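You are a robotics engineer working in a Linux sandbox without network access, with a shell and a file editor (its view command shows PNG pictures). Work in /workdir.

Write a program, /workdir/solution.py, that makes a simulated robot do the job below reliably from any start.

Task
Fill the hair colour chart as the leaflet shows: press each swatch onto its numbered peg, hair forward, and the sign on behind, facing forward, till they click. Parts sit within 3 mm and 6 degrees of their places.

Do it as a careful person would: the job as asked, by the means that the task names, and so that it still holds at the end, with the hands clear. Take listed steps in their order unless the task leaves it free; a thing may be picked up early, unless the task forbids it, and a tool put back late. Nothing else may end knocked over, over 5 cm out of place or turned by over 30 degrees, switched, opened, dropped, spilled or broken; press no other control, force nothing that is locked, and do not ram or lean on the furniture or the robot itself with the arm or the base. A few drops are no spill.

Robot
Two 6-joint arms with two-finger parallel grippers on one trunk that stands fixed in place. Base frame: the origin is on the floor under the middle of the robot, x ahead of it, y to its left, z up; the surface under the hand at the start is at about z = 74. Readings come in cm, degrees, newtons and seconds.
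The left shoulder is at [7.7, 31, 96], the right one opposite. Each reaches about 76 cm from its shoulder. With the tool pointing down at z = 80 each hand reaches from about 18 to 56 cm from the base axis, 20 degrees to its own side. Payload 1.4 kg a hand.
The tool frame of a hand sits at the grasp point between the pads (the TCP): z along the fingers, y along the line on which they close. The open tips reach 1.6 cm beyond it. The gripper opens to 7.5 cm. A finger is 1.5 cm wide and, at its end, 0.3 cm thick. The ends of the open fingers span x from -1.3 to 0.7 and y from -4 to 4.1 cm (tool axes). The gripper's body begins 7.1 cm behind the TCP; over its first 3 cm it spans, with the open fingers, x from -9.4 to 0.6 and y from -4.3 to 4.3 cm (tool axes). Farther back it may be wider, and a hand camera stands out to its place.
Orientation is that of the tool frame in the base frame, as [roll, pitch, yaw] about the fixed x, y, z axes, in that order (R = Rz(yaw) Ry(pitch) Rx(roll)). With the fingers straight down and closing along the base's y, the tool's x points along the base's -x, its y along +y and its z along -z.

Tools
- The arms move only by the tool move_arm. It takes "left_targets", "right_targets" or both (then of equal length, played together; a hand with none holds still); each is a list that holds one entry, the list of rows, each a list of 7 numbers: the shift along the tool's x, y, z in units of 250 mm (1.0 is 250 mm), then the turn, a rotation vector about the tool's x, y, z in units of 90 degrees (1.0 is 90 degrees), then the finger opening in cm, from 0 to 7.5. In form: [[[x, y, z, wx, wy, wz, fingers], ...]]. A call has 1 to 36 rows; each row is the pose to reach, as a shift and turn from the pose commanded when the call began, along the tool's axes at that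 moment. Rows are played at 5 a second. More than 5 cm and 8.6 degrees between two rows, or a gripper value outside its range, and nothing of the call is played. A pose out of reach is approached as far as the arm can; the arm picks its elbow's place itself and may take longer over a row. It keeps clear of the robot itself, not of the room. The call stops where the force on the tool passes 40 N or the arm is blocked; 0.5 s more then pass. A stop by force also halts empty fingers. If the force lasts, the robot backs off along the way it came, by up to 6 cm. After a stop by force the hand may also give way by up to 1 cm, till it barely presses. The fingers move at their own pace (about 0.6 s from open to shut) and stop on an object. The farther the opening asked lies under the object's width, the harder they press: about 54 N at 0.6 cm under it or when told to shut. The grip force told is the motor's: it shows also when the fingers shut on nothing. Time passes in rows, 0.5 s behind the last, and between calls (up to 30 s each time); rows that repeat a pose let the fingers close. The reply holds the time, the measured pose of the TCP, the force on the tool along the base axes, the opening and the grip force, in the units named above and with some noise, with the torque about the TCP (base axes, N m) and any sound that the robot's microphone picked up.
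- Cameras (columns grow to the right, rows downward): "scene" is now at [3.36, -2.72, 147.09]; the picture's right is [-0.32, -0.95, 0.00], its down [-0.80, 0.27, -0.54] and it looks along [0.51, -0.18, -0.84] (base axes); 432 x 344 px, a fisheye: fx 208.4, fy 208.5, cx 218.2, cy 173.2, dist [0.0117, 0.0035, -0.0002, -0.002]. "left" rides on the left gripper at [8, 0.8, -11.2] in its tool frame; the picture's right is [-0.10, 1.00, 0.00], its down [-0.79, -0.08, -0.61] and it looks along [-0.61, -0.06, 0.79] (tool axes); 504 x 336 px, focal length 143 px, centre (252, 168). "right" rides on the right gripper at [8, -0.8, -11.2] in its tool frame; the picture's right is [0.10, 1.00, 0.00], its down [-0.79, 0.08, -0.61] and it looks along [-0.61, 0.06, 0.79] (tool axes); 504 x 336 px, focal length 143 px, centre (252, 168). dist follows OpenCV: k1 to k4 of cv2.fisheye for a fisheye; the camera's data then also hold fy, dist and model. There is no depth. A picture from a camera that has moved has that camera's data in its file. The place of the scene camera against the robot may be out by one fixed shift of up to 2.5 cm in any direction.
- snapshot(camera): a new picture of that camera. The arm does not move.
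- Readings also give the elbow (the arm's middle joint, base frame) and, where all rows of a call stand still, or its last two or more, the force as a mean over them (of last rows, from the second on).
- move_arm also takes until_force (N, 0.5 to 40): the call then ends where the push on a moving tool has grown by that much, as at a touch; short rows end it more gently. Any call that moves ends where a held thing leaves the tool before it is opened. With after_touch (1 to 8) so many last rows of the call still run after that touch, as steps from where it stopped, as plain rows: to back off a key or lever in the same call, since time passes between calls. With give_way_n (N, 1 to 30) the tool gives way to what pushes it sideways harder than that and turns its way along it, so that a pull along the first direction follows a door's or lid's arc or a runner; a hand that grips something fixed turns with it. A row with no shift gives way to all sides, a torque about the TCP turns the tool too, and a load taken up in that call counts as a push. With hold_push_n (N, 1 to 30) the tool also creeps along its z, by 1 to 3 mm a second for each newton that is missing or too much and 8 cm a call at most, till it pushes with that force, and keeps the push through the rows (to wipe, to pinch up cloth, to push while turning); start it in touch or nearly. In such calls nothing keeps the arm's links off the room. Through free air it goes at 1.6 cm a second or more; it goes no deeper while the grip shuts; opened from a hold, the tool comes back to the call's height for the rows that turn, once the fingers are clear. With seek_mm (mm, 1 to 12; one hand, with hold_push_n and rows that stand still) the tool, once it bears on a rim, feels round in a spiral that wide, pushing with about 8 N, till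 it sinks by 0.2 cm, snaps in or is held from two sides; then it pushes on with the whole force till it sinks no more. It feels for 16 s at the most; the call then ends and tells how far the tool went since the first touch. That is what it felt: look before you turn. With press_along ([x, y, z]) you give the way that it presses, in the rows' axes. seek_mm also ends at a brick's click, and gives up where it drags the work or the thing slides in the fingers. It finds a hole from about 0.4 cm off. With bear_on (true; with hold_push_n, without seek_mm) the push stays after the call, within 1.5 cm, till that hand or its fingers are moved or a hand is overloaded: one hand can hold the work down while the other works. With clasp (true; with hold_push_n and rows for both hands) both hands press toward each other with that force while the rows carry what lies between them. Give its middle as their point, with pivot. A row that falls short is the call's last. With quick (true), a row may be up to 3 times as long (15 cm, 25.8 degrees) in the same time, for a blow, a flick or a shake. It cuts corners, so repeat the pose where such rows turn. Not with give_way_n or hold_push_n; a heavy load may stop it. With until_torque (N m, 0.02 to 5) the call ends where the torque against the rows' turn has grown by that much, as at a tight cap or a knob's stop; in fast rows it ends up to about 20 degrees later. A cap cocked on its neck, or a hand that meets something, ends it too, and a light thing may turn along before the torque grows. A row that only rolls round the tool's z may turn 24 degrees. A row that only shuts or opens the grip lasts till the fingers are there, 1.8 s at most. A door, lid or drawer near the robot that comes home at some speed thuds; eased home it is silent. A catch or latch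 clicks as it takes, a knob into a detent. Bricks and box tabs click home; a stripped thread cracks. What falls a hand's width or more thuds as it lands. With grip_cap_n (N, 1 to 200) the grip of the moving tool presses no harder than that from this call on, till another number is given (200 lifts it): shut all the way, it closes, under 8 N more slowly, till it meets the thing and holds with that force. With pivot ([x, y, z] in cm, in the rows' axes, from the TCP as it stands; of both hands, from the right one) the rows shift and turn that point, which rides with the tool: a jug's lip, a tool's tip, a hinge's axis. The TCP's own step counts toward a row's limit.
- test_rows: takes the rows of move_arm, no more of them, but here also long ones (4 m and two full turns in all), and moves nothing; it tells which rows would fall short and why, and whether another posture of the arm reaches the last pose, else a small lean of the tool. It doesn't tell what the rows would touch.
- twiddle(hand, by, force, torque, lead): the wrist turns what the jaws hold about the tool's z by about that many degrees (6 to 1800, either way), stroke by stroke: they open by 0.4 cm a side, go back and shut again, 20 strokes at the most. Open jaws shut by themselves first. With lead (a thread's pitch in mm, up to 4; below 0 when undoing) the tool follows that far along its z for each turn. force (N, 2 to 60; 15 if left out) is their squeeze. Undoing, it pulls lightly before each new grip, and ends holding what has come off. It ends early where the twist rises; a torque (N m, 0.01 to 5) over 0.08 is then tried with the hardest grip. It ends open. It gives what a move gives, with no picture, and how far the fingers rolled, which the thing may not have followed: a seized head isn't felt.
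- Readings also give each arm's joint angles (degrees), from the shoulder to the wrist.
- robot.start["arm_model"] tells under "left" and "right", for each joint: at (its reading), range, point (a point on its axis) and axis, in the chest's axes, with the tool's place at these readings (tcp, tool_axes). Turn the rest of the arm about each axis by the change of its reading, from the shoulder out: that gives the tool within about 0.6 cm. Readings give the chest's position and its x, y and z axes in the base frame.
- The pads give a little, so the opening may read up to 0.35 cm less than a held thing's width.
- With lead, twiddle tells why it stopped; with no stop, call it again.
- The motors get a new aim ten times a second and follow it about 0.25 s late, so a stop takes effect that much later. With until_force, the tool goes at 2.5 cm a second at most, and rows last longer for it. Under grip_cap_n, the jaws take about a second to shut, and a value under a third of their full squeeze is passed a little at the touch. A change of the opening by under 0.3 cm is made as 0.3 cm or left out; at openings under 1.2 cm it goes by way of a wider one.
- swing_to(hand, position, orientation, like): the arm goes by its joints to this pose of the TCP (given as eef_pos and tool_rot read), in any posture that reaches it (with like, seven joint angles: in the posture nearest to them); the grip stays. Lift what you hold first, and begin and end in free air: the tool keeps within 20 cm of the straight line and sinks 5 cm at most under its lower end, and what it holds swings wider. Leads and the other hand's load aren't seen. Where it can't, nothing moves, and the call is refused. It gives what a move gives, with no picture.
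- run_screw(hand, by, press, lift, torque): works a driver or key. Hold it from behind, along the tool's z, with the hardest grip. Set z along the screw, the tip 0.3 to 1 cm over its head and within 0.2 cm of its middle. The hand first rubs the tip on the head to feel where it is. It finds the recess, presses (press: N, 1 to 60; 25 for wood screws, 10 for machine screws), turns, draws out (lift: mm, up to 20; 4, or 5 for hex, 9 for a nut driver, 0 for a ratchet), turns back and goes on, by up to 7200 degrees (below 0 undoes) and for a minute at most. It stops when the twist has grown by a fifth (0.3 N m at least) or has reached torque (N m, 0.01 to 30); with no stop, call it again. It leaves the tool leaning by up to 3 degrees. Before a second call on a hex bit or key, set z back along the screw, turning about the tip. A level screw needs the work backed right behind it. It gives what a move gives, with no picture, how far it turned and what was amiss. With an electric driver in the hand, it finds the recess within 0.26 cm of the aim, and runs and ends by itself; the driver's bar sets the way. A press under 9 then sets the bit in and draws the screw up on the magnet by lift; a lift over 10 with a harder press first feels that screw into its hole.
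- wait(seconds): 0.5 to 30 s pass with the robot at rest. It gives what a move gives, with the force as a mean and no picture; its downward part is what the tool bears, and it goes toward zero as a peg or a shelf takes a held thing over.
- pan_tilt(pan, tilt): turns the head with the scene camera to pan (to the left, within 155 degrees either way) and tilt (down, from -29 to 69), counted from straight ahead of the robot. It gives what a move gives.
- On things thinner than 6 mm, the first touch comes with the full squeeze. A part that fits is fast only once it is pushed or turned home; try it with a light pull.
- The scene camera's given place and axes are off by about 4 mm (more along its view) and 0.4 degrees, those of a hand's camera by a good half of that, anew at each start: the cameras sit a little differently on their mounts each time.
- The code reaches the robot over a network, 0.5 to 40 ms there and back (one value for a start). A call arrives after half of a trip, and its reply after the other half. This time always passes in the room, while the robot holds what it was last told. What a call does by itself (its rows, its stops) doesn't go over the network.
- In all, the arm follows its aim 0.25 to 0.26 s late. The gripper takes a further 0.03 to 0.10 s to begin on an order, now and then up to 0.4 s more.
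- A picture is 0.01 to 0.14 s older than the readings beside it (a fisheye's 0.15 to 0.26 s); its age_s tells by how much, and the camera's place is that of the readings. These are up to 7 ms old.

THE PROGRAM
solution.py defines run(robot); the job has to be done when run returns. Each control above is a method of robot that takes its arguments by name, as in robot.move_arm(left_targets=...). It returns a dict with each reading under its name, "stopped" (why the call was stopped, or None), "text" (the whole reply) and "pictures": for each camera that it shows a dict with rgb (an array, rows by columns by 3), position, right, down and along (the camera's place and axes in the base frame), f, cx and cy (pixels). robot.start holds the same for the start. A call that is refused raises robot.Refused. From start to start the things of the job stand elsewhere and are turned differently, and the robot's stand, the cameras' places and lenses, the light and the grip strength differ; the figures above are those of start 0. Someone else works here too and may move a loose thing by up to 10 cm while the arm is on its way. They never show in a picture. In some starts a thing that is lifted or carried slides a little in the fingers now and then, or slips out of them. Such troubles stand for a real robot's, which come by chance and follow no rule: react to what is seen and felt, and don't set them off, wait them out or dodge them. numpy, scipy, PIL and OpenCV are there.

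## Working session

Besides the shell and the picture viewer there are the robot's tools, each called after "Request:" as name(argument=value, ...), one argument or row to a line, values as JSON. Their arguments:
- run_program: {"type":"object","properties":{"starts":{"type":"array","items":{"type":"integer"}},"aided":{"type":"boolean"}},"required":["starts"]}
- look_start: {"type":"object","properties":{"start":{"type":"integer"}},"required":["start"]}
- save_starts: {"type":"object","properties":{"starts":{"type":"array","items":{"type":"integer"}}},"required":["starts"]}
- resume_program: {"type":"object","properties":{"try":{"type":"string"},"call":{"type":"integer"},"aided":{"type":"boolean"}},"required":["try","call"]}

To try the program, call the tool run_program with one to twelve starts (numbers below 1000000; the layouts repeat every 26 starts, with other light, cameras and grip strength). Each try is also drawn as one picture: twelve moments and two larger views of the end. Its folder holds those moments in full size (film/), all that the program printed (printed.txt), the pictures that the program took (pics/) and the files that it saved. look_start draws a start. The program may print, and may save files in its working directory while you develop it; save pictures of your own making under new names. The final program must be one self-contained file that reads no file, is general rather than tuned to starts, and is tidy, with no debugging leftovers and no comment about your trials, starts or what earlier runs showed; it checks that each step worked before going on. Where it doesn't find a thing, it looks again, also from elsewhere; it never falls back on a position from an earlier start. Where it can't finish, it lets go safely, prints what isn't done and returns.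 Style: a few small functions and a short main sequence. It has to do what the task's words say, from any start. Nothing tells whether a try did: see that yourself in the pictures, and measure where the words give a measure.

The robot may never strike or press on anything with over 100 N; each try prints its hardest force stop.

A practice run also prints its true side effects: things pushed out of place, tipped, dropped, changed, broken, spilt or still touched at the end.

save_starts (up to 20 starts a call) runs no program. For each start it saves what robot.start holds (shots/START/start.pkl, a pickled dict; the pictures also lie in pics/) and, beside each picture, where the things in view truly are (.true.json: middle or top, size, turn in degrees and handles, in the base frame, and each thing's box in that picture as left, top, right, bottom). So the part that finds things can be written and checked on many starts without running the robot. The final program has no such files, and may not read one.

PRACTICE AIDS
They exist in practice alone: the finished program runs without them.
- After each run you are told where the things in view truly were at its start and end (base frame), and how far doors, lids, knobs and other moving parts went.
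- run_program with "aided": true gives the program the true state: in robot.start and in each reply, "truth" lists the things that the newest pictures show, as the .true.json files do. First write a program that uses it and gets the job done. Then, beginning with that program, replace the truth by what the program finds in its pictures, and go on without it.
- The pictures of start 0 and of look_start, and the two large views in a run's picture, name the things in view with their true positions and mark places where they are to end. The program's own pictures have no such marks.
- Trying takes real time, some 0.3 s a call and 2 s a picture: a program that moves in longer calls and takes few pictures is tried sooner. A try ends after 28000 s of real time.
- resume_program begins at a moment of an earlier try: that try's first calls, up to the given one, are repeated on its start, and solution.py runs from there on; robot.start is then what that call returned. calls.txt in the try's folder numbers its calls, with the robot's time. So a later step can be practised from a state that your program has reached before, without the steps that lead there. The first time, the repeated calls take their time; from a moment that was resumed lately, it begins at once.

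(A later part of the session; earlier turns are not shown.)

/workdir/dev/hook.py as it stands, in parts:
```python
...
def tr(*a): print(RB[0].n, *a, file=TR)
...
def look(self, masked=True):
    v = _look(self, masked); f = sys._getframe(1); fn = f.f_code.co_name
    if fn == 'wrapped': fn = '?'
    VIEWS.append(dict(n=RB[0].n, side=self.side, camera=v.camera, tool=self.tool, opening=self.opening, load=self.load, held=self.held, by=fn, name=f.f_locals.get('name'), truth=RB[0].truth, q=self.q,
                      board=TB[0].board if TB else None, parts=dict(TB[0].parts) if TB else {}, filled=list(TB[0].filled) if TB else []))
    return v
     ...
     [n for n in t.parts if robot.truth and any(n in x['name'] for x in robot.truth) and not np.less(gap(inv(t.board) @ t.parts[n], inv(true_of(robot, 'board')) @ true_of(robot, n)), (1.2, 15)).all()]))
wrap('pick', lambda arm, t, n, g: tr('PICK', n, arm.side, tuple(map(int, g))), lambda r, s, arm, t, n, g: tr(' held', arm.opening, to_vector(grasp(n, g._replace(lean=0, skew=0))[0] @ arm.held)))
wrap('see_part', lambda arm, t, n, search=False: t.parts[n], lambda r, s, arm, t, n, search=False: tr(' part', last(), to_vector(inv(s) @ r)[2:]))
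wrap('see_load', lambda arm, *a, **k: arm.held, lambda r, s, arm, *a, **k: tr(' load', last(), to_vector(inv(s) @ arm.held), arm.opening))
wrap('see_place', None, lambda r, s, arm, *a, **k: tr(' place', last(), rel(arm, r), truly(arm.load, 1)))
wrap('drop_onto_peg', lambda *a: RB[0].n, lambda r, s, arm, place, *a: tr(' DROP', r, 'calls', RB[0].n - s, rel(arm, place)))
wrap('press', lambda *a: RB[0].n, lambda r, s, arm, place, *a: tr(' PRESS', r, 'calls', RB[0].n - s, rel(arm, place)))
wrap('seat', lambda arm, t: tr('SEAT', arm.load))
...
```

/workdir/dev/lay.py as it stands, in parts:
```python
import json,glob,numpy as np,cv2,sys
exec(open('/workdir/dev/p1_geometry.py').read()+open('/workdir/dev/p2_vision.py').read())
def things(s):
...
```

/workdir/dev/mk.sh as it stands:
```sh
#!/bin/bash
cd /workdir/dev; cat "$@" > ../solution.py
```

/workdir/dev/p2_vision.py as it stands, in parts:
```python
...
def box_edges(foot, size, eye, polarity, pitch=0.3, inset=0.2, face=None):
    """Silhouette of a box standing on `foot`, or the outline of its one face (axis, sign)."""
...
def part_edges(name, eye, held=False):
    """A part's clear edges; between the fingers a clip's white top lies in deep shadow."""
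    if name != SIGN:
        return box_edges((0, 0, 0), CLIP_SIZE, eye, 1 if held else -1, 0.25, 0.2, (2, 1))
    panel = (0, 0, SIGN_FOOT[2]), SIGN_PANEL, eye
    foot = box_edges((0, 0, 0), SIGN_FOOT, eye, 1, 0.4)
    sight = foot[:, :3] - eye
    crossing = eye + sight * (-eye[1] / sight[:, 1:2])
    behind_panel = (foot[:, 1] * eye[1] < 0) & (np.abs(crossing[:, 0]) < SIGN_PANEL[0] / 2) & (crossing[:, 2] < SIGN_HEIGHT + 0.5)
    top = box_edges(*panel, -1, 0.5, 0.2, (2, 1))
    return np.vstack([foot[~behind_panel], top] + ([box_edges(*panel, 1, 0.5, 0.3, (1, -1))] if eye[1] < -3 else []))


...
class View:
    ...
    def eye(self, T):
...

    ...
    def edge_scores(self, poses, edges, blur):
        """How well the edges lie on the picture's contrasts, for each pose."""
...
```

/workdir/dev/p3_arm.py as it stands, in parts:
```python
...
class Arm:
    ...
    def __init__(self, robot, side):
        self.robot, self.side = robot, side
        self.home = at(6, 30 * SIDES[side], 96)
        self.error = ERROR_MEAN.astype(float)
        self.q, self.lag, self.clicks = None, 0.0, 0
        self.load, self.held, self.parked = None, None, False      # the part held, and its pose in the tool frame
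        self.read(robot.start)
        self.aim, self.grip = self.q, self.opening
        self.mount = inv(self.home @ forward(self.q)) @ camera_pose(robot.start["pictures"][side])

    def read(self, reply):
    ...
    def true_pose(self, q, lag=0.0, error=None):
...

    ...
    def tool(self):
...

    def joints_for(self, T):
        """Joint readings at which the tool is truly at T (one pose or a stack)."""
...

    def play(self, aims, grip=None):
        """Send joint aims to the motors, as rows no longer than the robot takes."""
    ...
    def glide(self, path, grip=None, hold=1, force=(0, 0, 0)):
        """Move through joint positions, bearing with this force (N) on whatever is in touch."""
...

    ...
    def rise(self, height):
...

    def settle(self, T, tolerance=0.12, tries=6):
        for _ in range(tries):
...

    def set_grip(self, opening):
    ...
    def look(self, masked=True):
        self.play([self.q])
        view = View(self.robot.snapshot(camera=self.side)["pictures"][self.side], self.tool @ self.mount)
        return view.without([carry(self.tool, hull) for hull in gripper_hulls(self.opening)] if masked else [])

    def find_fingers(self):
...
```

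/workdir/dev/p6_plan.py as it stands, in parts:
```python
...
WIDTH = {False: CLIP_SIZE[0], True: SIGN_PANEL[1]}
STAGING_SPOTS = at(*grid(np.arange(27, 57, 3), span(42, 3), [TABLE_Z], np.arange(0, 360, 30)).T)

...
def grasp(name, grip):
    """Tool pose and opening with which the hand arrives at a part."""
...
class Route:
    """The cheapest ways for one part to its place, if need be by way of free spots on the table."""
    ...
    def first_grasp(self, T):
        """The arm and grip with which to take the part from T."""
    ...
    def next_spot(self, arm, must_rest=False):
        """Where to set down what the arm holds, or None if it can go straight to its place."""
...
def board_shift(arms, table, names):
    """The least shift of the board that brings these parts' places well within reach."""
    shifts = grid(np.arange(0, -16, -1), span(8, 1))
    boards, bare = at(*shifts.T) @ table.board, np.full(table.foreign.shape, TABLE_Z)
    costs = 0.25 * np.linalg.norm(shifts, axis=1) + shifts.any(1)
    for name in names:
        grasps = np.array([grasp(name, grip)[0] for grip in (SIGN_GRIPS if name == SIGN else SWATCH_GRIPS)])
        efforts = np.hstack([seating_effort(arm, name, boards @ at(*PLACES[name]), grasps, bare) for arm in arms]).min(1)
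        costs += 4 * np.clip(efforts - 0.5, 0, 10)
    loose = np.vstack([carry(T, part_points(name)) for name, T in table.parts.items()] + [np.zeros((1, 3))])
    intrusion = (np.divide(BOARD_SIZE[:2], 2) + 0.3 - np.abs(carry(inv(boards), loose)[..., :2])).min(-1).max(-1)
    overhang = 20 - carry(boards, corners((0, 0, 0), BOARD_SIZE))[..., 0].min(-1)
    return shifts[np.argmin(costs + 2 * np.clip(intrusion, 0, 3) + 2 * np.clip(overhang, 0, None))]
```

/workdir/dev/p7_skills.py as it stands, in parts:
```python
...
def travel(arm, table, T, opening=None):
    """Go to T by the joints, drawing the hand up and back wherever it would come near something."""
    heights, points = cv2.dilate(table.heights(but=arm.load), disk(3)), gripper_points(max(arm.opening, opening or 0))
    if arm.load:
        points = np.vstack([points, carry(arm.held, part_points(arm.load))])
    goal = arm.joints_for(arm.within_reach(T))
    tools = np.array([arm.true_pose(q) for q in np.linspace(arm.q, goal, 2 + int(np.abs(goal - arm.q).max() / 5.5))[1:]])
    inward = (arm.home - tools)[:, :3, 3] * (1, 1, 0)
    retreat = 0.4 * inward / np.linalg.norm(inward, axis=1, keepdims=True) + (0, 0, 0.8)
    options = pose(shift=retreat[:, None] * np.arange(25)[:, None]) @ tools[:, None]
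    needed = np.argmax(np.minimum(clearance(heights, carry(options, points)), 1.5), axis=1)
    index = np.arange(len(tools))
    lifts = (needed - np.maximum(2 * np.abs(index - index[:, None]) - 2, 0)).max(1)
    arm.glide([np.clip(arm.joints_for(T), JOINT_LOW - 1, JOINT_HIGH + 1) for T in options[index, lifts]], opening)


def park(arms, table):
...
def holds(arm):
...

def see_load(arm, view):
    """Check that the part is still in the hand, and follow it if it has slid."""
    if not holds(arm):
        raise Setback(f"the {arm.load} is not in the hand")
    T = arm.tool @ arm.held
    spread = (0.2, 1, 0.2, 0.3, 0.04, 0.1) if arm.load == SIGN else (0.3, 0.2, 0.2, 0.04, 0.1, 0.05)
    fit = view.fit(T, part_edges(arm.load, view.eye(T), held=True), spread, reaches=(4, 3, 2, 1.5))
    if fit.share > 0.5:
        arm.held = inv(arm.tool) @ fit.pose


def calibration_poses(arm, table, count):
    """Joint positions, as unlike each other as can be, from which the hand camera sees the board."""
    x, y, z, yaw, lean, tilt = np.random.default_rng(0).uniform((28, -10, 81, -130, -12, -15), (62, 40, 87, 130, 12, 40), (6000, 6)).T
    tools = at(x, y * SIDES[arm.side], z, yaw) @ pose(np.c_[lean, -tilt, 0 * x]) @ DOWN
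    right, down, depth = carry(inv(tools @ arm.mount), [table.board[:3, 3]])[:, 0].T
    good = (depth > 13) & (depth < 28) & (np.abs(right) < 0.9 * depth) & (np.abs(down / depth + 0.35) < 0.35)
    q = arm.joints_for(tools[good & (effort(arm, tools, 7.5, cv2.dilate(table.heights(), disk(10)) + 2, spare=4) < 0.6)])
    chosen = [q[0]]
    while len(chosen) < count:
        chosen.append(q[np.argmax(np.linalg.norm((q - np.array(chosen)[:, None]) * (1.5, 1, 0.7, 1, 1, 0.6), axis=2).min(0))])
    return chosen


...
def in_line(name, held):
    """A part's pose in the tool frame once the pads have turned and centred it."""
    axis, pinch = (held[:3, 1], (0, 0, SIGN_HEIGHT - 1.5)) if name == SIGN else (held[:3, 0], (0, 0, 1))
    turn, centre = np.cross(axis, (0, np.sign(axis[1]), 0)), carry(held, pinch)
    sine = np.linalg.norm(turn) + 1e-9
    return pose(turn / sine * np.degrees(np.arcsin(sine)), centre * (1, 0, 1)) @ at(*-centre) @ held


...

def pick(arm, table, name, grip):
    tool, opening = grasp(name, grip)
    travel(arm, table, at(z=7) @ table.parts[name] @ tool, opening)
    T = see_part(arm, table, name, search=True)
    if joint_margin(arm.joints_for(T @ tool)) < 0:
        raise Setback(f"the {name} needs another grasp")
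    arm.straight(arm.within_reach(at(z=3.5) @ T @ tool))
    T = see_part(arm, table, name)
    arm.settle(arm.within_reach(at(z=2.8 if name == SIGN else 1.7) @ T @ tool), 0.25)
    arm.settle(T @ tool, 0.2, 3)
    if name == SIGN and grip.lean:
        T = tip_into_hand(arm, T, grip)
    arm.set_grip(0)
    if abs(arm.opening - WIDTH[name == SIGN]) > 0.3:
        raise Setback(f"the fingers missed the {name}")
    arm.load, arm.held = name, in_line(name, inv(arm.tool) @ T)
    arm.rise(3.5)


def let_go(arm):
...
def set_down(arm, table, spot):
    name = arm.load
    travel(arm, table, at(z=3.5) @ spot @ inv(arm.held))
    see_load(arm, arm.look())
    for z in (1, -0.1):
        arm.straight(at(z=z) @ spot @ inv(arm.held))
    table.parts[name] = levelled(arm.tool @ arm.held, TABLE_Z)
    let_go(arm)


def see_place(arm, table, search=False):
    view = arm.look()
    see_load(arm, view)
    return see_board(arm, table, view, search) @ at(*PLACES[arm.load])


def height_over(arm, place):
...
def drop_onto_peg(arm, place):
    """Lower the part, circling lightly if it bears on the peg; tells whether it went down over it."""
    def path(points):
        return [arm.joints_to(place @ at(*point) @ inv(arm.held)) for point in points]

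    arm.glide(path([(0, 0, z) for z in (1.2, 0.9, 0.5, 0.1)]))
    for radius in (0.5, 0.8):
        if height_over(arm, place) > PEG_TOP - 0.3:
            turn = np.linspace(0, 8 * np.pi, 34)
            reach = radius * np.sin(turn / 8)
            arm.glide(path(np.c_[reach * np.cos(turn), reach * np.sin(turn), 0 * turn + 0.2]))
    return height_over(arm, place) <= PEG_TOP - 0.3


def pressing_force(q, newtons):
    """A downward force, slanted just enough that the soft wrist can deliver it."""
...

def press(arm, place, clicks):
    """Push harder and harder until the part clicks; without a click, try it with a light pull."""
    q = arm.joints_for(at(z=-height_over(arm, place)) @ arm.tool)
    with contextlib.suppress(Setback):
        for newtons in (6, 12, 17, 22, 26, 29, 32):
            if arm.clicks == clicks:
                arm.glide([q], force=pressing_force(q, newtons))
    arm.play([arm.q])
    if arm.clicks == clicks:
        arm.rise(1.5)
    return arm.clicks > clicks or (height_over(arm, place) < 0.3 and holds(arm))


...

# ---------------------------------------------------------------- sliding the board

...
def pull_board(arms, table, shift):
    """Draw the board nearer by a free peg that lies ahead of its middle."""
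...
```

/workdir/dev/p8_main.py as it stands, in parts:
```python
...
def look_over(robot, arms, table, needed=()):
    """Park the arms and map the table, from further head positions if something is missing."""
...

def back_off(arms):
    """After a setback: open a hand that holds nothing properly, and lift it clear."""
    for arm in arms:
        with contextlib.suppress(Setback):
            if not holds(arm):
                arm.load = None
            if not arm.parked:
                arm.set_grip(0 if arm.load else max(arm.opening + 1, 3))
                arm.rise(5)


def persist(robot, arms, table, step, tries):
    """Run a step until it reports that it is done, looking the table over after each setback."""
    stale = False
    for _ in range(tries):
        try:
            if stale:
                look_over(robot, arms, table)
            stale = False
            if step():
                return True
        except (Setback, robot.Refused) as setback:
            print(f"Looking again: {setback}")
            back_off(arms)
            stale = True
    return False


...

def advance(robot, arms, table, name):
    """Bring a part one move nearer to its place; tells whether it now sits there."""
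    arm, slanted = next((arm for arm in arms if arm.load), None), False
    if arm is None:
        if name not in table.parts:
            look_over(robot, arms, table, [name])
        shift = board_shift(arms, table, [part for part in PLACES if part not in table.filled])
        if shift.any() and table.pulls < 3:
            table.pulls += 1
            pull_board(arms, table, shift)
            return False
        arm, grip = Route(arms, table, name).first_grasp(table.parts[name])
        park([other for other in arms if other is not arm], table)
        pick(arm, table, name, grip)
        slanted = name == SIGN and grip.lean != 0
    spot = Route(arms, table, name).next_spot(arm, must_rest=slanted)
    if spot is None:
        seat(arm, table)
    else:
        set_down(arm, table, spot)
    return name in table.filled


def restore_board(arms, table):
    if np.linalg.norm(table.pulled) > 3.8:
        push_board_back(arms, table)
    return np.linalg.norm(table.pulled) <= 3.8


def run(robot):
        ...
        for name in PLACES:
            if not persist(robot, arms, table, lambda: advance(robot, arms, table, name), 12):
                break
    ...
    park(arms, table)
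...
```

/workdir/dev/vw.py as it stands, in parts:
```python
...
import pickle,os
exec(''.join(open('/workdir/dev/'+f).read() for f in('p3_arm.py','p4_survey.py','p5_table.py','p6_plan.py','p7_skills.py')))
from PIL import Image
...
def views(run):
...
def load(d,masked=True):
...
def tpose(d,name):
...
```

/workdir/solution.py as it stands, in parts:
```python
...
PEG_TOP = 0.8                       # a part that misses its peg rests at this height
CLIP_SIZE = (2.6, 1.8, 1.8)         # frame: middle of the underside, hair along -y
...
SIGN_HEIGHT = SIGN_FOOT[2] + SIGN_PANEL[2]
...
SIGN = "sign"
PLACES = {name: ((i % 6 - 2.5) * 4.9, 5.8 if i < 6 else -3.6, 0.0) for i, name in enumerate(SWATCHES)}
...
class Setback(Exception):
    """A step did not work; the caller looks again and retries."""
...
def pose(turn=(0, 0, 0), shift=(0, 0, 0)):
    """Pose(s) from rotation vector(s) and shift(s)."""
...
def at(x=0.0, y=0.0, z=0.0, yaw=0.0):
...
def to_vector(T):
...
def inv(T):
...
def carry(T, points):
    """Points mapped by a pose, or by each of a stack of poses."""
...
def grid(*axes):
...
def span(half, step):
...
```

View /tmp/a.png

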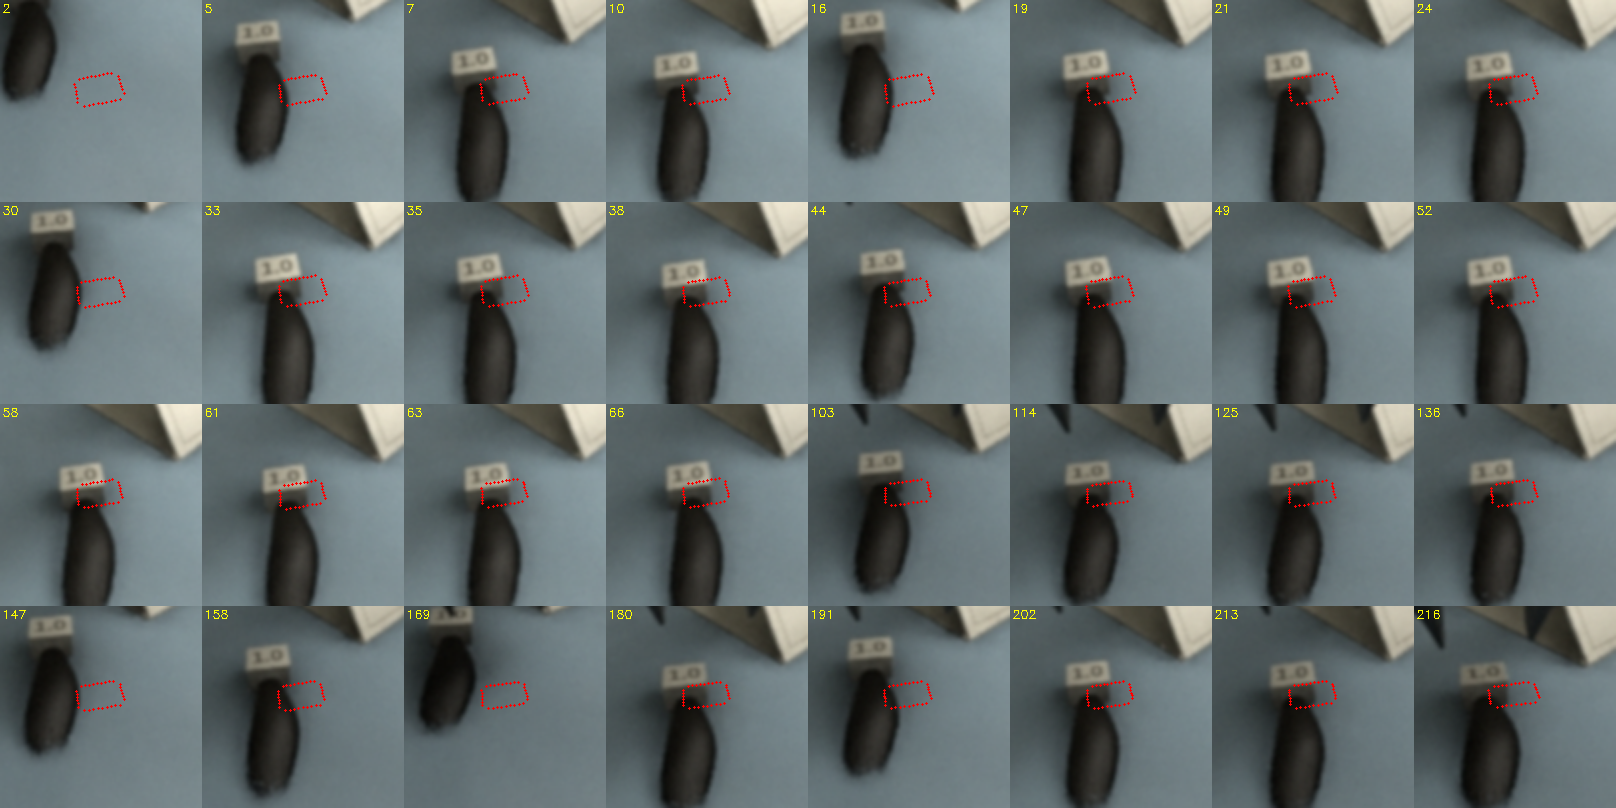

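```bash
cd /workdir/dev
python3 - <<'E'
import re
def sub(f,a,b):
    s=open(f).read(); assert a in s,(f,a); open(f,'w').write(s.replace(a,b,1))
sub('p3_arm.py',"""        self.play([self.q])
        view =""","""        self.play([self.q])
        if self.q[2] < 40:      # the camera of a stretched arm is slow to come to rest
            self.read(self.robot.wait(seconds=3))
        view =""")
sub('p3_arm.py',"""        self.load, self.held, self.parked = None, None, False      # the part held, and its pose in the tool frame
""","""        self.load, self.held = None, None       # the part held, and its pose in the tool frame
        self.trusted, self.parked = False, False
""")
sub('p2_vision.py',"""    if name != SIGN:
        return box_edges((0, 0, 0), CLIP_SIZE, eye, 1 if held else -1, 0.25, 0.2, (2, 1))
""","""    if name != SIGN and not held:
        return box_edges((0, 0, 0), CLIP_SIZE, eye, -1, 0.25, 0.2, (2, 1))
    if name != SIGN:
        edges = box_edges((0, 0, 0), CLIP_SIZE, eye, 1, 0.2, 0.1)
        return edges[(edges[:, 1] > -0.8) | (np.abs(edges[:, 0]) > 0.95) | (eye[1] > 0)]
""")
sub('p6_plan.py',"costs = 0.25 * np.linalg.norm(shifts, axis=1) + shifts.any(1)","costs = 0.25 * np.linalg.norm(shifts, axis=1) + (1 + 3 * table.pulls) * shifts.any(1)")
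sub('p7_skills.py',"""    tools = np.array([arm.true_pose(q) for q in np.linspace(arm.q, goal, 2 + int(np.abs(goal - arm.q).max() / 5.5))[1:]])
""","""    easing = np.sin(np.linspace(0, np.pi / 2, 2 + int(np.abs(goal - arm.q).max() / 4))[1:])
    tools = np.array([arm.true_pose(arm.q + (goal - arm.q) * part) for part in easing])
""")
s=open('p7_skills.py').read()
a=s.index('def see_load'); b=s.index('def calibration_poses')
s=s[:a]+'''def see_load(arm, view):
    """Check that the part is still in the hand; it is no longer trusted once it has slid."""
    if not holds(arm):
        raise Setback(f"the {arm.load} is not in the hand")
    T = arm.tool @ arm.held
    edges, pinch = part_edges(arm.load, view.eye(T), held=True), at(z=PINCH_HEIGHT[arm.load == SIGN])
    turns, drops = grid(span(24, 4), np.arange(-1.6, 0.5, 0.15)).T
    slides = at(z=drops) @ pinch @ pose(np.outer(turns, np.eye(3)[int(arm.load == SIGN)])) @ inv(pinch)
    scores = view.edge_scores(T @ slides, edges, 1)
    spread = (0.2, 1, 0.2, 0.3, 0.04, 0.1) if arm.load == SIGN else (0.3, 0.2, 0.2, 0.04, 0.1, 0.05)
    fit = view.fit(T, edges, spread, reaches=(3, 2, 1.5))
    if view.edge_scores(fit.pose[None], edges, 1)[0] < 0.7 * scores.max():
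        arm.trusted = False
    elif fit.share > 0.4:
        arm.held = inv(arm.tool) @ fit.pose


'''+s[b:]
s=s.replace("""    axis, pinch = (held[:3, 1], (0, 0, SIGN_HEIGHT - 1.5)) if name == SIGN else (held[:3, 0], (0, 0, 1))
    turn, centre = np.cross(axis, (0, np.sign(axis[1]), 0)), carry(held, pinch)""","""    axis = held[:3, int(name == SIGN)]
    turn, centre = np.cross(axis, (0, np.sign(axis[1]), 0)), carry(held, (0, 0, PINCH_HEIGHT[name == SIGN]))""")
s=s.replace("""def pick(arm, table, name, grip):
    tool,""","""def pick(arm, table, name, grip):
    \"\"\"Take a part up, unless the closer look shows that it needs another grasp.\"\"\"
    tool,""")
s=s.replace("""        raise Setback(f"the {name} needs another grasp")""","""        return""")
s=s.replace("""    arm.load, arm.held = name, in_line(name, inv(arm.tool) @ T)
""","""    arm.load, arm.held = name, in_line(name, inv(arm.tool) @ T)
    arm.clicks, arm.trusted = 0, not (name == SIGN and grip.lean)
""")
s=s.replace("""    see_load(arm, arm.look())
    for z in (1, -0.1):""","""    for z in (1, -0.1):""")
a=s.index('def press(arm'); b=s.index('# ---------------------------------------------------------------- sliding')
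s=s[:a]+'''def press(arm, place):
    """Push harder and harder until the part clicks."""
    q = arm.joints_for(at(z=-height_over(arm, place)) @ arm.tool)
    with contextlib.suppress(Setback):
        for newtons in (6, 12, 17, 22, 26, 29, 32):
            if not arm.clicks:
                arm.glide([q], force=pressing_force(q, newtons))
    arm.play([arm.q])


def seat(arm, table):
    """Bring the part over its peg and press it on; one that does not click has to be grasped anew."""
    travel(arm, table, at(z=3.5) @ table.place(arm.load) @ inv(arm.held))
    place = see_place(arm, table, search=True)
    for nudge in (0, 0, 0.2, -0.2):
        if arm.trusted and not arm.clicks:
            arm.settle(place @ at(0, nudge, 1.6) @ inv(arm.held), 0.2, 3)
            place = see_place(arm, table)
        if arm.trusted and not arm.clicks:
            if drop_onto_peg(arm, place @ at(0, nudge)):
                press(arm, place)
            if not arm.clicks:
                arm.rise(1.2)
    arm.trusted = False


def leave_seated(arm, table):
    table.filled.append(arm.load)
    table.parts.pop(arm.load, None)
    let_go(arm)


'''+s[b:]
s=s.replace("""        if height_over(arm, place) > PEG_TOP - 0.3:
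            turn""","""        if height_over(arm, place) > PEG_TOP - 0.3 and not arm.clicks:
            turn""")
open('p7_skills.py','w').write(s)
sub('p6_plan.py',"STAGING_SPOTS =","PINCH_HEIGHT = {False: 1.1, True: SIGN_HEIGHT - 1.5}\nSTAGING_SPOTS =")
s=open('p8_main.py').read()
a=s.index('def back_off'); b=s.index('def persist')
s=s[:a]+'''def back_off(arms, table):
    """After a setback: open a hand that holds nothing loose, and lift it clear."""
    for arm in arms:
        with contextlib.suppress(Setback):
            if arm.load and arm.clicks:
                leave_seated(arm, table)
            if not holds(arm):
                arm.load = None
            if not arm.parked:
                arm.set_grip(0 if arm.load else max(arm.opening + 1, 3))
                arm.rise(5)


'''+s[b:]
s=s.replace("back_off(arms)\n","back_off(arms, table)\n")
a=s.index('def advance'); b=s.index('def restore_board')
s=s[:a]+'''def fetch(robot, arms, table, name):
    if name not in table.parts:
        look_over(robot, arms, table, [name])
    shift = board_shift(arms, table, [part for part in PLACES if part not in table.filled])
    if shift.any() and table.pulls < 3:
        table.pulls += 1
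        pull_board(arms, table, shift)
    else:
        arm, grip = Route(arms, table, name).first_grasp(table.parts[name])
        park([other for other in arms if other is not arm], table)
        pick(arm, table, name, grip)


def deliver(arm, arms, table):
    spot = Route(arms, table, arm.load).next_spot(arm, must_rest=not arm.trusted)
    if spot is not None:
        return set_down(arm, table, spot)
    seat(arm, table)
    if arm.clicks:
        leave_seated(arm, table)


def advance(robot, arms, table, name):
    """Bring a part one move nearer to its place; tells whether it now sits there."""
    if name not in table.filled:
        holder = next((arm for arm in arms if arm.load), None)
        deliver(holder, arms, table) if holder else fetch(robot, arms, table, name)
    return name in table.filled


'''+s[b:]
s=s.replace("advance(robot, arms, table, name), 12)","advance(robot, arms, table, name), 20)")
open('p8_main.py','w').write(s)
s=open('hook.py').read()
s=s.replace("tr(' held', arm.opening, to_vector(grasp(n, g._replace(lean=0, skew=0))[0] @ arm.held)))","tr(' held', arm.opening, to_vector(grasp(n, g._replace(lean=0, skew=0))[0] @ arm.held)) if arm.load else tr(' not taken'))")
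s=s.replace("to_vector(inv(s) @ arm.held), arm.opening))","to_vector(inv(s) @ arm.held), arm.opening, '' if arm.trusted else 'SLID'))")
s=s.replace("tr(' PRESS', r,","tr(' PRESS', arm.clicks,")
s=s.replace("q=self.q,","q=self.q, trusted=self.trusted,")
open('hook.py','w').write(s)
E
./mk.sh p[1-8]_*.py hook.py; python3 -c "import ast;ast.parse(open('../solution.py').read())"
cat > t2.py <<'E'
from vw import *
class A: pass
for d in views(sys.argv[1]):
    if d['load'] and d['by']=='see_place':
        a=A(); a.load=d['load']; a.opening=d['opening']; a.tool=d['tool']; a.held=d['held']; a.trusted=True; v=load(d)
        see_load(a,v); T=d['tool']@d['held']; E=part_edges(a.load,v.eye(T),True)
        print(d['n'],a.load,a.trusted,to_vector(inv(d['held'])@a.held),v.edge_scores((a.tool@a.held)[None],E,1).round(4)*100,to_vector(inv(T)@tpose(d,a.load))[3:])
E
python3 t2.py 013_start2 | head -24
```

```text
136 black False [ 0. -0. -0. -0.  0.  0.] [1.71] [ 1.17 -0.37 -0.02]
141 black False [-0. -0.  0.  0. -0.  0.] [1.63] [ 1.05 -0.36 -0.02]
166 chestnut False [-0. -0. -0. -0.  0.  0.] [1.42] [ 0.95 -0.37  0.02]
170 chestnut False [-0. -0. -0. -0.  0.  0.] [1.37] [ 0.96 -0.36 -0.03]
215 copper False [-0.  0. -0.  0.  0.  0.] [0.5] [ 1.11 -0.24 -1.42]
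220 copper False [-0.  0. -0.  0.  0.  0.] [-0.17] [ 0.99 -0.22 -1.28]
228 copper False [-0.  0. -0.  0.  0.  0.] [-0.97] [ 1.04 -0.41 -1.03]
235 copper False [-0.  0. -0.  0.  0.  0.] [-1.23] [ 1.03 -0.41 -0.76]
242 copper False [-0.  0. -0.  0.  0.  0.] [-1.22] [ 1.06 -0.46 -0.72]
251 copper False [-0.  0. -0.  0.  0.  0.] [-1.24] [ 1.   -0.52 -0.76]
258 copper False [-0.  0. -0.  0.  0.  0.] [-1.19] [ 1.04 -0.47 -0.78]
266 copper False [-0.  0. -0.  0.  0.  0.] [-0.95] [ 0.99 -0.49 -0.78]
274 copper False [-0.  0. -0.  0.  0.  0.] [-1.2] [ 0.96 -0.45 -0.74]
288 copper False [-0.  0. -0.  0.  0.  0.] [0.43] [ 0.99 -0.48 -0.76]
293 copper False [-0.  0. -0.  0.  0.  0.] [-0.22] [ 0.93 -0.5  -0.68]
299 copper False [-0.  0. -0.  0.  0.  0.] [-1.18] [ 1.03 -0.4  -0.68]
306 copper False [-0.  0. -0.  0.  0.  0.] [-1.05] [ 1.03 -0.46 -0.74]
313 copper False [-0.  0. -0.  0.  0.  0.] [-1.12] [ 1.02 -0.49 -0.72]
320 copper False [-0.  0. -0.  0.  0.  0.] [-1.21] [ 0.91 -0.46 -0.74]
326 copper False [-0.  0. -0.  0.  0.  0.] [-1.08] [ 0.99 -0.51 -0.78]
334 copper False [-0.  0. -0.  0.  0.  0.] [-1.2] [ 1.05 -0.52 -0.76]
342 copper False [-0.  0. -0.  0.  0.  0.] [-1.22] [ 1.03 -0.53 -0.78]
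356 copper False [-0.  0. -0.  0.  0.  0.] [0.46] [ 1.02 -0.55 -0.71]
361 copper False [-0.  0. -0.  0.  0.  0.] [-1.23] [ 1.05 -0.56 -0.7 ]
```

```bash
cd /workdir/dev; cat > t2.py <<'E'
from vw import *
for d in views(sys.argv[1]):
    if d['load'] and d['by']=='see_place' and d['n']<240:
        v=load(d); T=d['tool']@d['held']; E=part_edges(d['load'],v.eye(T),True); E=E[np.abs(E[:,3])>.5]
        dz=np.arange(-1.6,.5,.15)
        print(d['n'],d['load'],len(E))
        for e in (E[E[:,2]>1],E[E[:,2]<1]): print('   ',len(e),(v.edge_scores(T@at(z=dz),e,1)*100).round(1))
E
python3 t2.py 013_start2
```

```text
136 black 14
    12 [ 1.3  1.5  0.6 -3.  -4.9 -4.7 -2.8  0.7  3.8  5.   5.   5.   4.3 -0.1 -1. ]
    2 [-1.9 -1.5 -1.2 -1.9 -2.5 -2.1 -2.4 -4.9 -6.  -5.1 -0.5  2.5  6.   4.5  0.1]
141 black 14
    12 [ 1.7  1.8  1.2 -1.8 -4.8 -4.6 -3.2  0.2  2.9  5.   5.   5.   5.   1.1  0.3]
    2 [-1.  -1.3 -1.8 -2.1 -2.  -1.9 -2.  -3.9 -5.6 -4.4 -2.4 -1.1  1.7  1.5  1.6]
166 chestnut 14
    12 [ 2.6  1.5  1.3  0.6 -1.5 -4.2 -4.2 -2.3  1.3  4.9  5.   5.   5.   5.   4.4]
    2 [ 1.8  1.8  1.7  2.1  2.   0.3 -2.4 -5.1 -6.  -6.  -4.8  4.4  3.   3.   0. ]
170 chestnut 14
    12 [ 2.4  1.8  1.8  1.7  0.3 -2.4 -3.6 -2.1  3.   5.   5.   5.   3.4 -0.9 -1.8]
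    2 [ 1.7  1.7  1.8  2.6  2.8  1.1 -1.5 -3.5 -5.9 -6.  -5.5  2.7  3.   3.   0. ]
215 copper 14
    12 [-1.  -1.2 -1.5  0.5  3.5  5.   5.   5.   5.   2.2  0.8  1.   1.1  1.   0.9]
    2 [-1.7 -2.3 -3.5 -4.  -3.7 -3.1 -1.4  4.1  6.   6.   4.8  1.8 -0.3  0.6  0. ]
220 copper 14
    12 [-0.1 -0.3 -0.6  2.1  5.   5.   5.   5.  -3.2 -5.  -4.  -0.1  1.1  1.2  1.2]
    2 [ 0.7 -0.4 -1.4 -1.7 -1.3  0.3  3.4  4.   3.   2.3  0.2 -0.7 -1.3 -0.   0. ]
228 copper 14
    12 [-0.2  0.2  0.7  4.   5.   5.   5.   5.   2.4  0.  -1.6 -5.  -5.  -5.  -1.9]
    2 [-0.9 -0.7  0.3  1.7  3.1  5.1  5.2  3.5  1.5 -0.9 -1.1 -1.1 -1.6 -0.2  0. ]
235 copper 14
    12 [ 0.5  0.6  1.9  5.   5.   5.   5.   4.8 -1.  -5.  -5.  -5.  -1.8  0.5  1.1]
    2 [ 0.8  1.1  1.8  2.9  4.   3.6  1.5  0.9  0.3 -0.4 -0.9 -1.3 -1.4  0.   0. ]
```

```bash
cd /workdir/dev; python3 - <<'E'
def sub(f,a,b):
    s=open(f).read(); assert a in s,(f,a); open(f,'w').write(s.replace(a,b,1))
sub('p2_vision.py',"""        edges = box_edges((0, 0, 0), CLIP_SIZE, eye, 1, 0.2, 0.1)
        return edges[(edges[:, 1] > -0.8) | (np.abs(edges[:, 0]) > 0.95) | (eye[1] > 0)]
""","""        edges = box_edges((0, 0, 0), CLIP_SIZE, eye, 1, 0.15, 0.1)
        behind_hair = (edges[:, 1] < 0) & (np.abs(edges[:, 0]) < 0.9) & (edges[:, 2] < 1)
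        return edges[(np.abs(edges[:, 3]) > 0.5) & ~behind_hair]
""")
sub('p7_skills.py',"""    if view.edge_scores(fit.pose[None], edges, 1)[0] < 0.7 * scores.max():
        arm.trusted = False
    elif fit.share > 0.4:
        arm.held = inv(arm.tool) @ fit.pose
""","""    if view.edge_scores(fit.pose[None], edges, 1)[0] > 0.5 * scores.max():
        arm.held = inv(arm.tool) @ fit.pose if fit.share > 0.5 else arm.held
    elif arm.slides < 2:        # a dark background can feign a slide
        arm.trusted, arm.slides = False, arm.slides + 1
""")
sub('p7_skills.py',"""    table.parts.pop(arm.load, None)
    let_go""","""    table.parts.pop(arm.load, None)
    arm.slides = 0
    let_go""")
sub('p3_arm.py',"self.trusted, self.parked = False, False","self.trusted, self.slides, self.parked = False, 0, False")
E
cat > t2.py <<'E'
from vw import *
class A: pass
for d in views(sys.argv[1]):
    if d['load'] and d['by']=='see_place':
        a=A(); a.load=d['load']; a.opening=d['opening']; a.tool=d['tool']; a.held=d['held']; a.trusted=True; a.slides=0; v=load(d)
        see_load(a,v); T=d['tool']@d['held']; E=part_edges(a.load,v.eye(T),True)
        print(d['n'],a.load,a.trusted,to_vector(inv(d['held'])@a.held),v.edge_scores((a.tool@a.held)[None],E,1).round(4)*100,to_vector(inv(T)@tpose(d,a.load))[3:])
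E
python3 t2.py 013_start2 | head -9; ./mk.sh p[1-8]_*.py hook.py
```

```text
136 black True [-0.04  0.01 -0.01 -0.   -0.01 -0.04] [4.2] [ 1.17 -0.37 -0.02]
141 black True [-0.03  0.   -0.   -0.    0.   -0.03] [3.68] [ 1.05 -0.36 -0.02]
166 chestnut True [-0.09 -0.02  0.01  0.    0.02 -0.05] [3.94] [ 0.95 -0.37  0.02]
170 chestnut True [-0.05  0.01 -0.   -0.   -0.03 -0.05] [3.5] [ 0.96 -0.36 -0.03]
215 copper True [-0.  0. -0.  0.  0.  0.] [1.24] [ 1.11 -0.24 -1.42]
220 copper False [-0.  0. -0.  0.  0.  0.] [-0.98] [ 0.99 -0.22 -1.28]
228 copper False [-0.  0. -0.  0.  0.  0.] [-3.47] [ 1.04 -0.41 -1.03]
235 copper False [-0.  0. -0.  0.  0.  0.] [-4.17] [ 1.03 -0.41 -0.76]
242 copper False [-0.  0. -0.  0.  0.  0.] [-4.12] [ 1.06 -0.46 -0.72]
```

Request:
run_program(
  starts=[2,13,0,5],
  aided=true,
)

```text
start 2: the program ran to its end; ended at 1045 s after 719 calls; force stops 1, the hardest at 43 N; side effects: none; picture: runs/015_start2/film.png
truly, at the start (base frame, cm): colour chart board middle [50.9, -0.9, 75.1], turned -90.0 degrees; rose pink hair swatch middle [39.4, 21.1, 74.9], turned -21.0 degrees; copper hair swatch middle [44.8, 28.4, 74.9], turned -92.0 degrees; teal hair swatch middle [41.6, 36.6, 74.9], turned -91.0 degrees; platinum hair swatch middle [52.6, 20.5, 74.9], turned 82.0 degrees; cherry red hair swatch middle [58.9, 26.4, 74.9], turned 92.0 degrees; black hair swatch middle [59.3, 37.2, 74.9], turned -68.0 degrees; moss green hair swatch middle [39.1, -21.0, 74.9], turned -101.0 degrees; golden hair swatch middle [41.2, -27.1, 74.9], turned -99.0 degrees; violet hair swatch middle [47.1, -38.9, 74.9], turned -64.0 degrees; chestnut hair swatch middle [59.9, -20.0, 74.9], turned -83.0 degrees; ink blue hair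 swatch middle [63.0, -28.3, 74.9], turned -107.0 degrees; slate grey hair swatch middle [52.2, -28.2, 74.9], turned -70.0 degrees; hair colour sign middle [79.1, -22.3, 77.4], turned -76.0 degrees
truly, at the end (base frame, cm): colour chart board middle [46.3, -0.9, 75.1], turned -88.0 degrees; rose pink hair swatch middle [39.6, 6.2, 76.3], turned -88.0 degrees; copper hair swatch middle [49.2, 1.7, 76.3], turned -88.0 degrees; teal hair swatch middle [40.2, -8.5, 76.3], turned -88.0 degrees; platinum hair swatch middle [49.6, -8.1, 76.3], turned -87.0 degrees; cherry red hair swatch middle [39.4, 11.2, 76.3], turned -89.0 degrees; black hair swatch middle [48.8, 11.5, 76.3], turned -88.0 degrees; moss green hair swatch middle [40.3, -13.4, 76.3], turned -87.0 degrees; golden hair swatch middle [49.4, -3.2, 76.3], turned -88.0 degrees; violet hair swatch middle [39.8, 1.3, 76.3], turned -87.0 degrees; chestnut hair swatch middle [49.0, 6.6, 76.3], turned -88.0 degrees; ink blue hair swatch middle [40.0, -3.5, 76.3], turned -89.0 degrees; slate grey hair swatch middle [49.7, -13.0, 76.3], turned -88.0 degrees; hair colour sign middle [81.3, -21.8, 77.4], turned -79.0 degrees
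Looking again: the black is not lying as expected
Looking again: the right arm cannot reach that far
Looking again: the right arm cannot reach that far
Looking again: the sign is not lying as expected
Looking again: the right arm cannot reach that far
Looking again: no grasp brings the sign to its place
Looking again: no grasp brings the sign to its place
Looking again: no grasp brings the sign to its place
Looking again: no grasp brings the sign to its place
Looking again: no grasp brings the sign to its place
Looking again: no grasp brings the sign to its place
Looking again: no grasp brings the sign to its place
Looking again: no grasp brings the sign to its place
Looking again: no grasp brings the sign to its place
Looking again: no grasp brings the sign to its place
Looking again: no grasp brings the sign to its place
Looking again: no grasp brings the sign to its place
Looking again: no grasp brings the sign to its place
Looking again: no grasp brings the sign to its place
Looking again: no grasp brings the sign to its place
Looking again: no grasp brings the sign to its place
Looking again: the board is out of reach
Looking again: the board is out of reach
Looking again: the board is out of reach
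Looking again: the board is out of reach
Not done: sign

start 13: the program ran to its end; ended at 1396 s after 808 calls; force stops 0; side effects: none; picture: runs/015_start13/film.png
truly, at the start (base frame, cm): colour chart board middle [43.7, -1.8, 75.1], turned -91.0 degrees; rose pink hair swatch middle [43.6, 22.5, 74.9], turned -105.0 degrees; copper hair swatch middle [39.3, 28.3, 74.9], turned -95.0 degrees; teal hair swatch middle [45.9, 37.7, 74.9], turned -60.0 degrees; platinum hair swatch middle [57.9, 19.8, 74.9], turned -86.0 degrees; cherry red hair swatch middle [54.6, 25.0, 74.9], turned -79.0 degrees; black hair swatch middle [63.8, 38.7, 74.9], turned -118.0 degrees; moss green hair swatch middle [47.5, -21.9, 74.9], turned 82.0 degrees; golden hair swatch middle [37.1, -23.8, 74.9], turned -127.0 degrees; violet hair swatch middle [42.4, -39.5, 74.9], turned -85.0 degrees; chestnut hair swatch middle [61.7, -16.3, 74.9], turned -82.0 degrees; ink blue hair swatch middle [58.1, -28.8, 74.9], turned -98.0 degrees; slate grey hair swatch middle [53.5, -36.9, 74.9], turned -104.0 degrees; hair colour sign middle [72.0, -22.2, 77.4], turned -91.0 degrees
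truly, at the end (base frame, cm): colour chart board middle [43.7, -1.8, 75.1], turned -91.0 degrees; rose pink hair swatch middle [37.4, 5.6, 76.3], turned -91.0 degrees; copper hair swatch middle [46.7, 0.5, 76.3], turned -91.0 degrees; teal hair swatch middle [37.1, -9.1, 76.3], turned -91.0 degrees; platinum hair swatch middle [46.5, -9.3, 76.3], turned -91.0 degrees; cherry red hair swatch middle [37.5, 10.5, 76.3], turned -91.0 degrees; black hair swatch middle [46.9, 10.3, 76.3], turned -90.0 degrees; moss green hair swatch middle [37.0, -14.0, 76.3], turned -90.0 degrees; golden hair swatch middle [46.6, -4.3, 76.3], turned -92.0 degrees; violet hair swatch middle [37.3, 0.7, 76.3], turned -91.0 degrees; chestnut hair swatch middle [46.8, 5.5, 76.3], turned -92.0 degrees; ink blue hair swatch middle [37.2, -4.2, 76.3], turned -92.0 degrees; slate grey hair swatch middle [46.4, -14.2, 76.3], turned -91.0 degrees; hair colour sign middle [72.0, -22.2, 77.4], turned -91.0 degrees
Looking again: the black is not lying as expected
Looking again: the black is not lying as expected
Looking again: the sign is not lying as expected
Looking again: the sign is not lying as expected
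Looking again: the sign is not lying as expected
Looking again: the sign is not lying as expected
Looking again: the sign is not lying as expected
Looking again: the sign is not lying as expected
Looking again: the sign is not lying as expected
Looking again: the sign is not lying as expected
Looking again: the sign is not lying as expected
Looking again: the sign is not lying as expected
Looking again: the sign is not lying as expected
Looking again: the sign is not lying as expected
Looking again: the sign is not lying as expected
Looking again: the sign is not lying as expected
Looking again: the sign is not lying as expected
Looking again: the sign is not lying as expected
Looking again: the sign is not lying as expected
Looking again: the sign is not lying as expected
Looking again: the sign is not lying as expected
Looking again: the sign is not lying as expected
Not done: sign

start 0: the program ran to its end; ended at 980 s after 637 calls; force stops 0; side effects: none; picture: runs/015_start0/film.png
truly, at the start (base frame, cm): colour chart board middle [49.4, -6.2, 75.1], turned 15.0 degrees; rose pink hair swatch middle [45.7, 15.9, 74.9], turned -103.0 degrees; copper hair swatch middle [50.9, 22.2, 74.9], turned -86.0 degrees; teal hair swatch middle [47.9, 31.5, 74.9], turned -97.0 degrees; platinum hair swatch middle [58.0, 14.1, 74.9], turned -108.0 degrees; cherry red hair swatch middle [67.3, 17.4, 74.9], turned -98.0 degrees; black hair swatch middle [57.7, 34.0, 74.9], turned 21.0 degrees; moss green hair swatch middle [42.1, -26.5, 74.9], turned -58.0 degrees; golden hair swatch middle [52.0, -30.0, 74.9], turned -102.0 degrees; violet hair swatch middle [44.7, -38.5, 74.9], turned -165.0 degrees; chestnut hair swatch middle [66.0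, -26.3, 74.9], turned -56.0 degrees; ink blue hair swatch middle [61.4, -34.0, 74.9], turned -101.0 degrees; slate grey hair swatch middle [52.9, -39.9, 74.9], turned -13.0 degrees; hair colour sign middle [74.6, -33.9, 77.4], turned -99.0 degrees
truly, at the end (base frame, cm): colour chart board middle [43.6, -9.1, 75.1], turned 14.0 degrees; rose pink hair swatch middle [45.7, 15.9, 74.9], turned -103.0 degrees; copper hair swatch middle [40.5, -6.8, 76.3], turned 14.0 degrees; teal hair swatch middle [47.9, 31.5, 74.9], turned -97.0 degrees; platinum hair swatch middle [58.0, 14.1, 74.9], turned -108.0 degrees; cherry red hair swatch middle [67.3, 17.4, 74.9], turned -98.0 degrees; black hair swatch middle [31.1, -9.3, 76.3], turned 15.0 degrees; moss green hair swatch middle [42.1, -26.5, 74.9], turned -58.0 degrees; golden hair swatch middle [52.8, -25.3, 75.4], turned -31.0 degrees; violet hair swatch middle [44.7, -38.5, 74.9], turned -165.0 degrees; chestnut hair swatch middle [35.8, -8.1, 76.3], turned 15.0 degrees; ink blue hair swatch middle [61.4, -34.0, 74.9], turned -101.0 degrees; slate grey hair swatch middle [52.9, -39.9, 74.9], turned -13.0 degrees; hair colour sign middle [74.6, -33.9, 77.4], turned -99.0 degrees
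Looking again: the fingers missed the golden
Looking again: the head camera does not find golden
Looking again: the head camera does not find golden
Looking again: the fingers missed the golden
Looking again: the fingers missed the golden
Looking again: the fingers missed the golden
Looking again: the head camera does not find golden
Looking again: the head camera does not find golden
Looking again: the head camera does not find golden
Looking again: the head camera does not find golden
Looking again: the head camera does not find golden
Looking again: the head camera does not find golden
Looking again: the head camera does not find golden
Looking again: the head camera does not find golden
Looking again: the head camera does not find golden
Looking again: the head camera does not find golden
Looking again: the head camera does not find golden
Looking again: the fingers missed the golden
Looking again: the fingers missed the golden
Looking again: the head camera does not find golden
Not done: golden, platinum, slate grey, cherry red, rose pink, violet, ink blue, teal, moss green, sign

start 5: the program ran to its end; ended at 1290 s after 743 calls; force stops 0; side effects: none; picture: runs/015_start5/film.png
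truly, at the start (base frame, cm): colour chart board middle [41.0, 1.8, 75.1], turned 173.0 degrees; rose pink hair swatch middle [42.8, 22.6, 74.9], turned -103.0 degrees; copper hair swatch middle [47.3, 28.7, 74.9], turned -86.0 degrees; teal hair swatch middle [34.2, 34.8, 74.9], turned -104.0 degrees; platinum hair swatch middle [54.8, 19.1, 74.9], turned -87.0 degrees; cherry red hair swatch middle [58.6, 26.4, 74.9], turned -73.0 degrees; black hair swatch middle [55.1, 35.7, 74.9], turned -125.0 degrees; moss green hair swatch middle [38.7, -18.1, 74.9], turned -111.0 degrees; golden hair swatch middle [38.6, -25.3, 74.9], turned 93.0 degrees; violet hair swatch middle [41.0, -31.9, 74.9], turned -99.0 degrees; chestnut hair swatch middle [54.4, -17.9, 74.9], turned -91.0 degrees; ink blue hair swatch middle [51.2, -26.0, 74.9], turned -73.0 degrees; slate grey hair swatch middle [51.4, -34.3, 74.9], turned -119.0 degrees; hair colour sign middle [73.5, -18.6, 77.4], turned -103.0 degrees
truly, at the end (base frame, cm): colour chart board middle [41.0, 1.8, 75.1], turned 173.0 degrees; rose pink hair swatch middle [42.8, 22.6, 74.9], turned -103.0 degrees; copper hair swatch middle [43.0, -1.5, 76.3], turned 173.0 degrees; teal hair swatch middle [34.2, 34.8, 74.9], turned -104.0 degrees; platinum hair swatch middle [33.3, -0.3, 76.3], turned 173.0 degrees; cherry red hair swatch middle [58.6, 26.4, 74.9], turned -73.0 degrees; black hair swatch middle [52.7, -2.7, 76.3], turned 173.0 degrees; moss green hair swatch middle [38.7, -18.1, 74.9], turned -111.0 degrees; golden hair swatch middle [38.1, -0.9, 76.3], turned 173.0 degrees; violet hair swatch middle [41.0, -31.9, 74.9], turned -99.0 degrees; chestnut hair swatch middle [47.8, -2.1, 76.3], turned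 174.0 degrees; ink blue hair swatch middle [51.2, -26.0, 74.9], turned -73.0 degrees; slate grey hair swatch middle [31.8, -14.3, 75.4], turned -159.0 degrees; hair colour sign middle [73.5, -18.6, 77.4], turned -103.0 degrees
Looking again: the black is not lying as expected
Looking again: the black is not lying as expected
Looking again: the black is not lying as expected
Looking again: the right arm was stopped: stopped in row 5 (right hand): the held thing left the tool; the commanded pose is now the measured one
Looking again: the fingers missed the slate grey
Not done: slate grey, cherry red, rose pink, violet, ink blue, teal, moss green, sign
```

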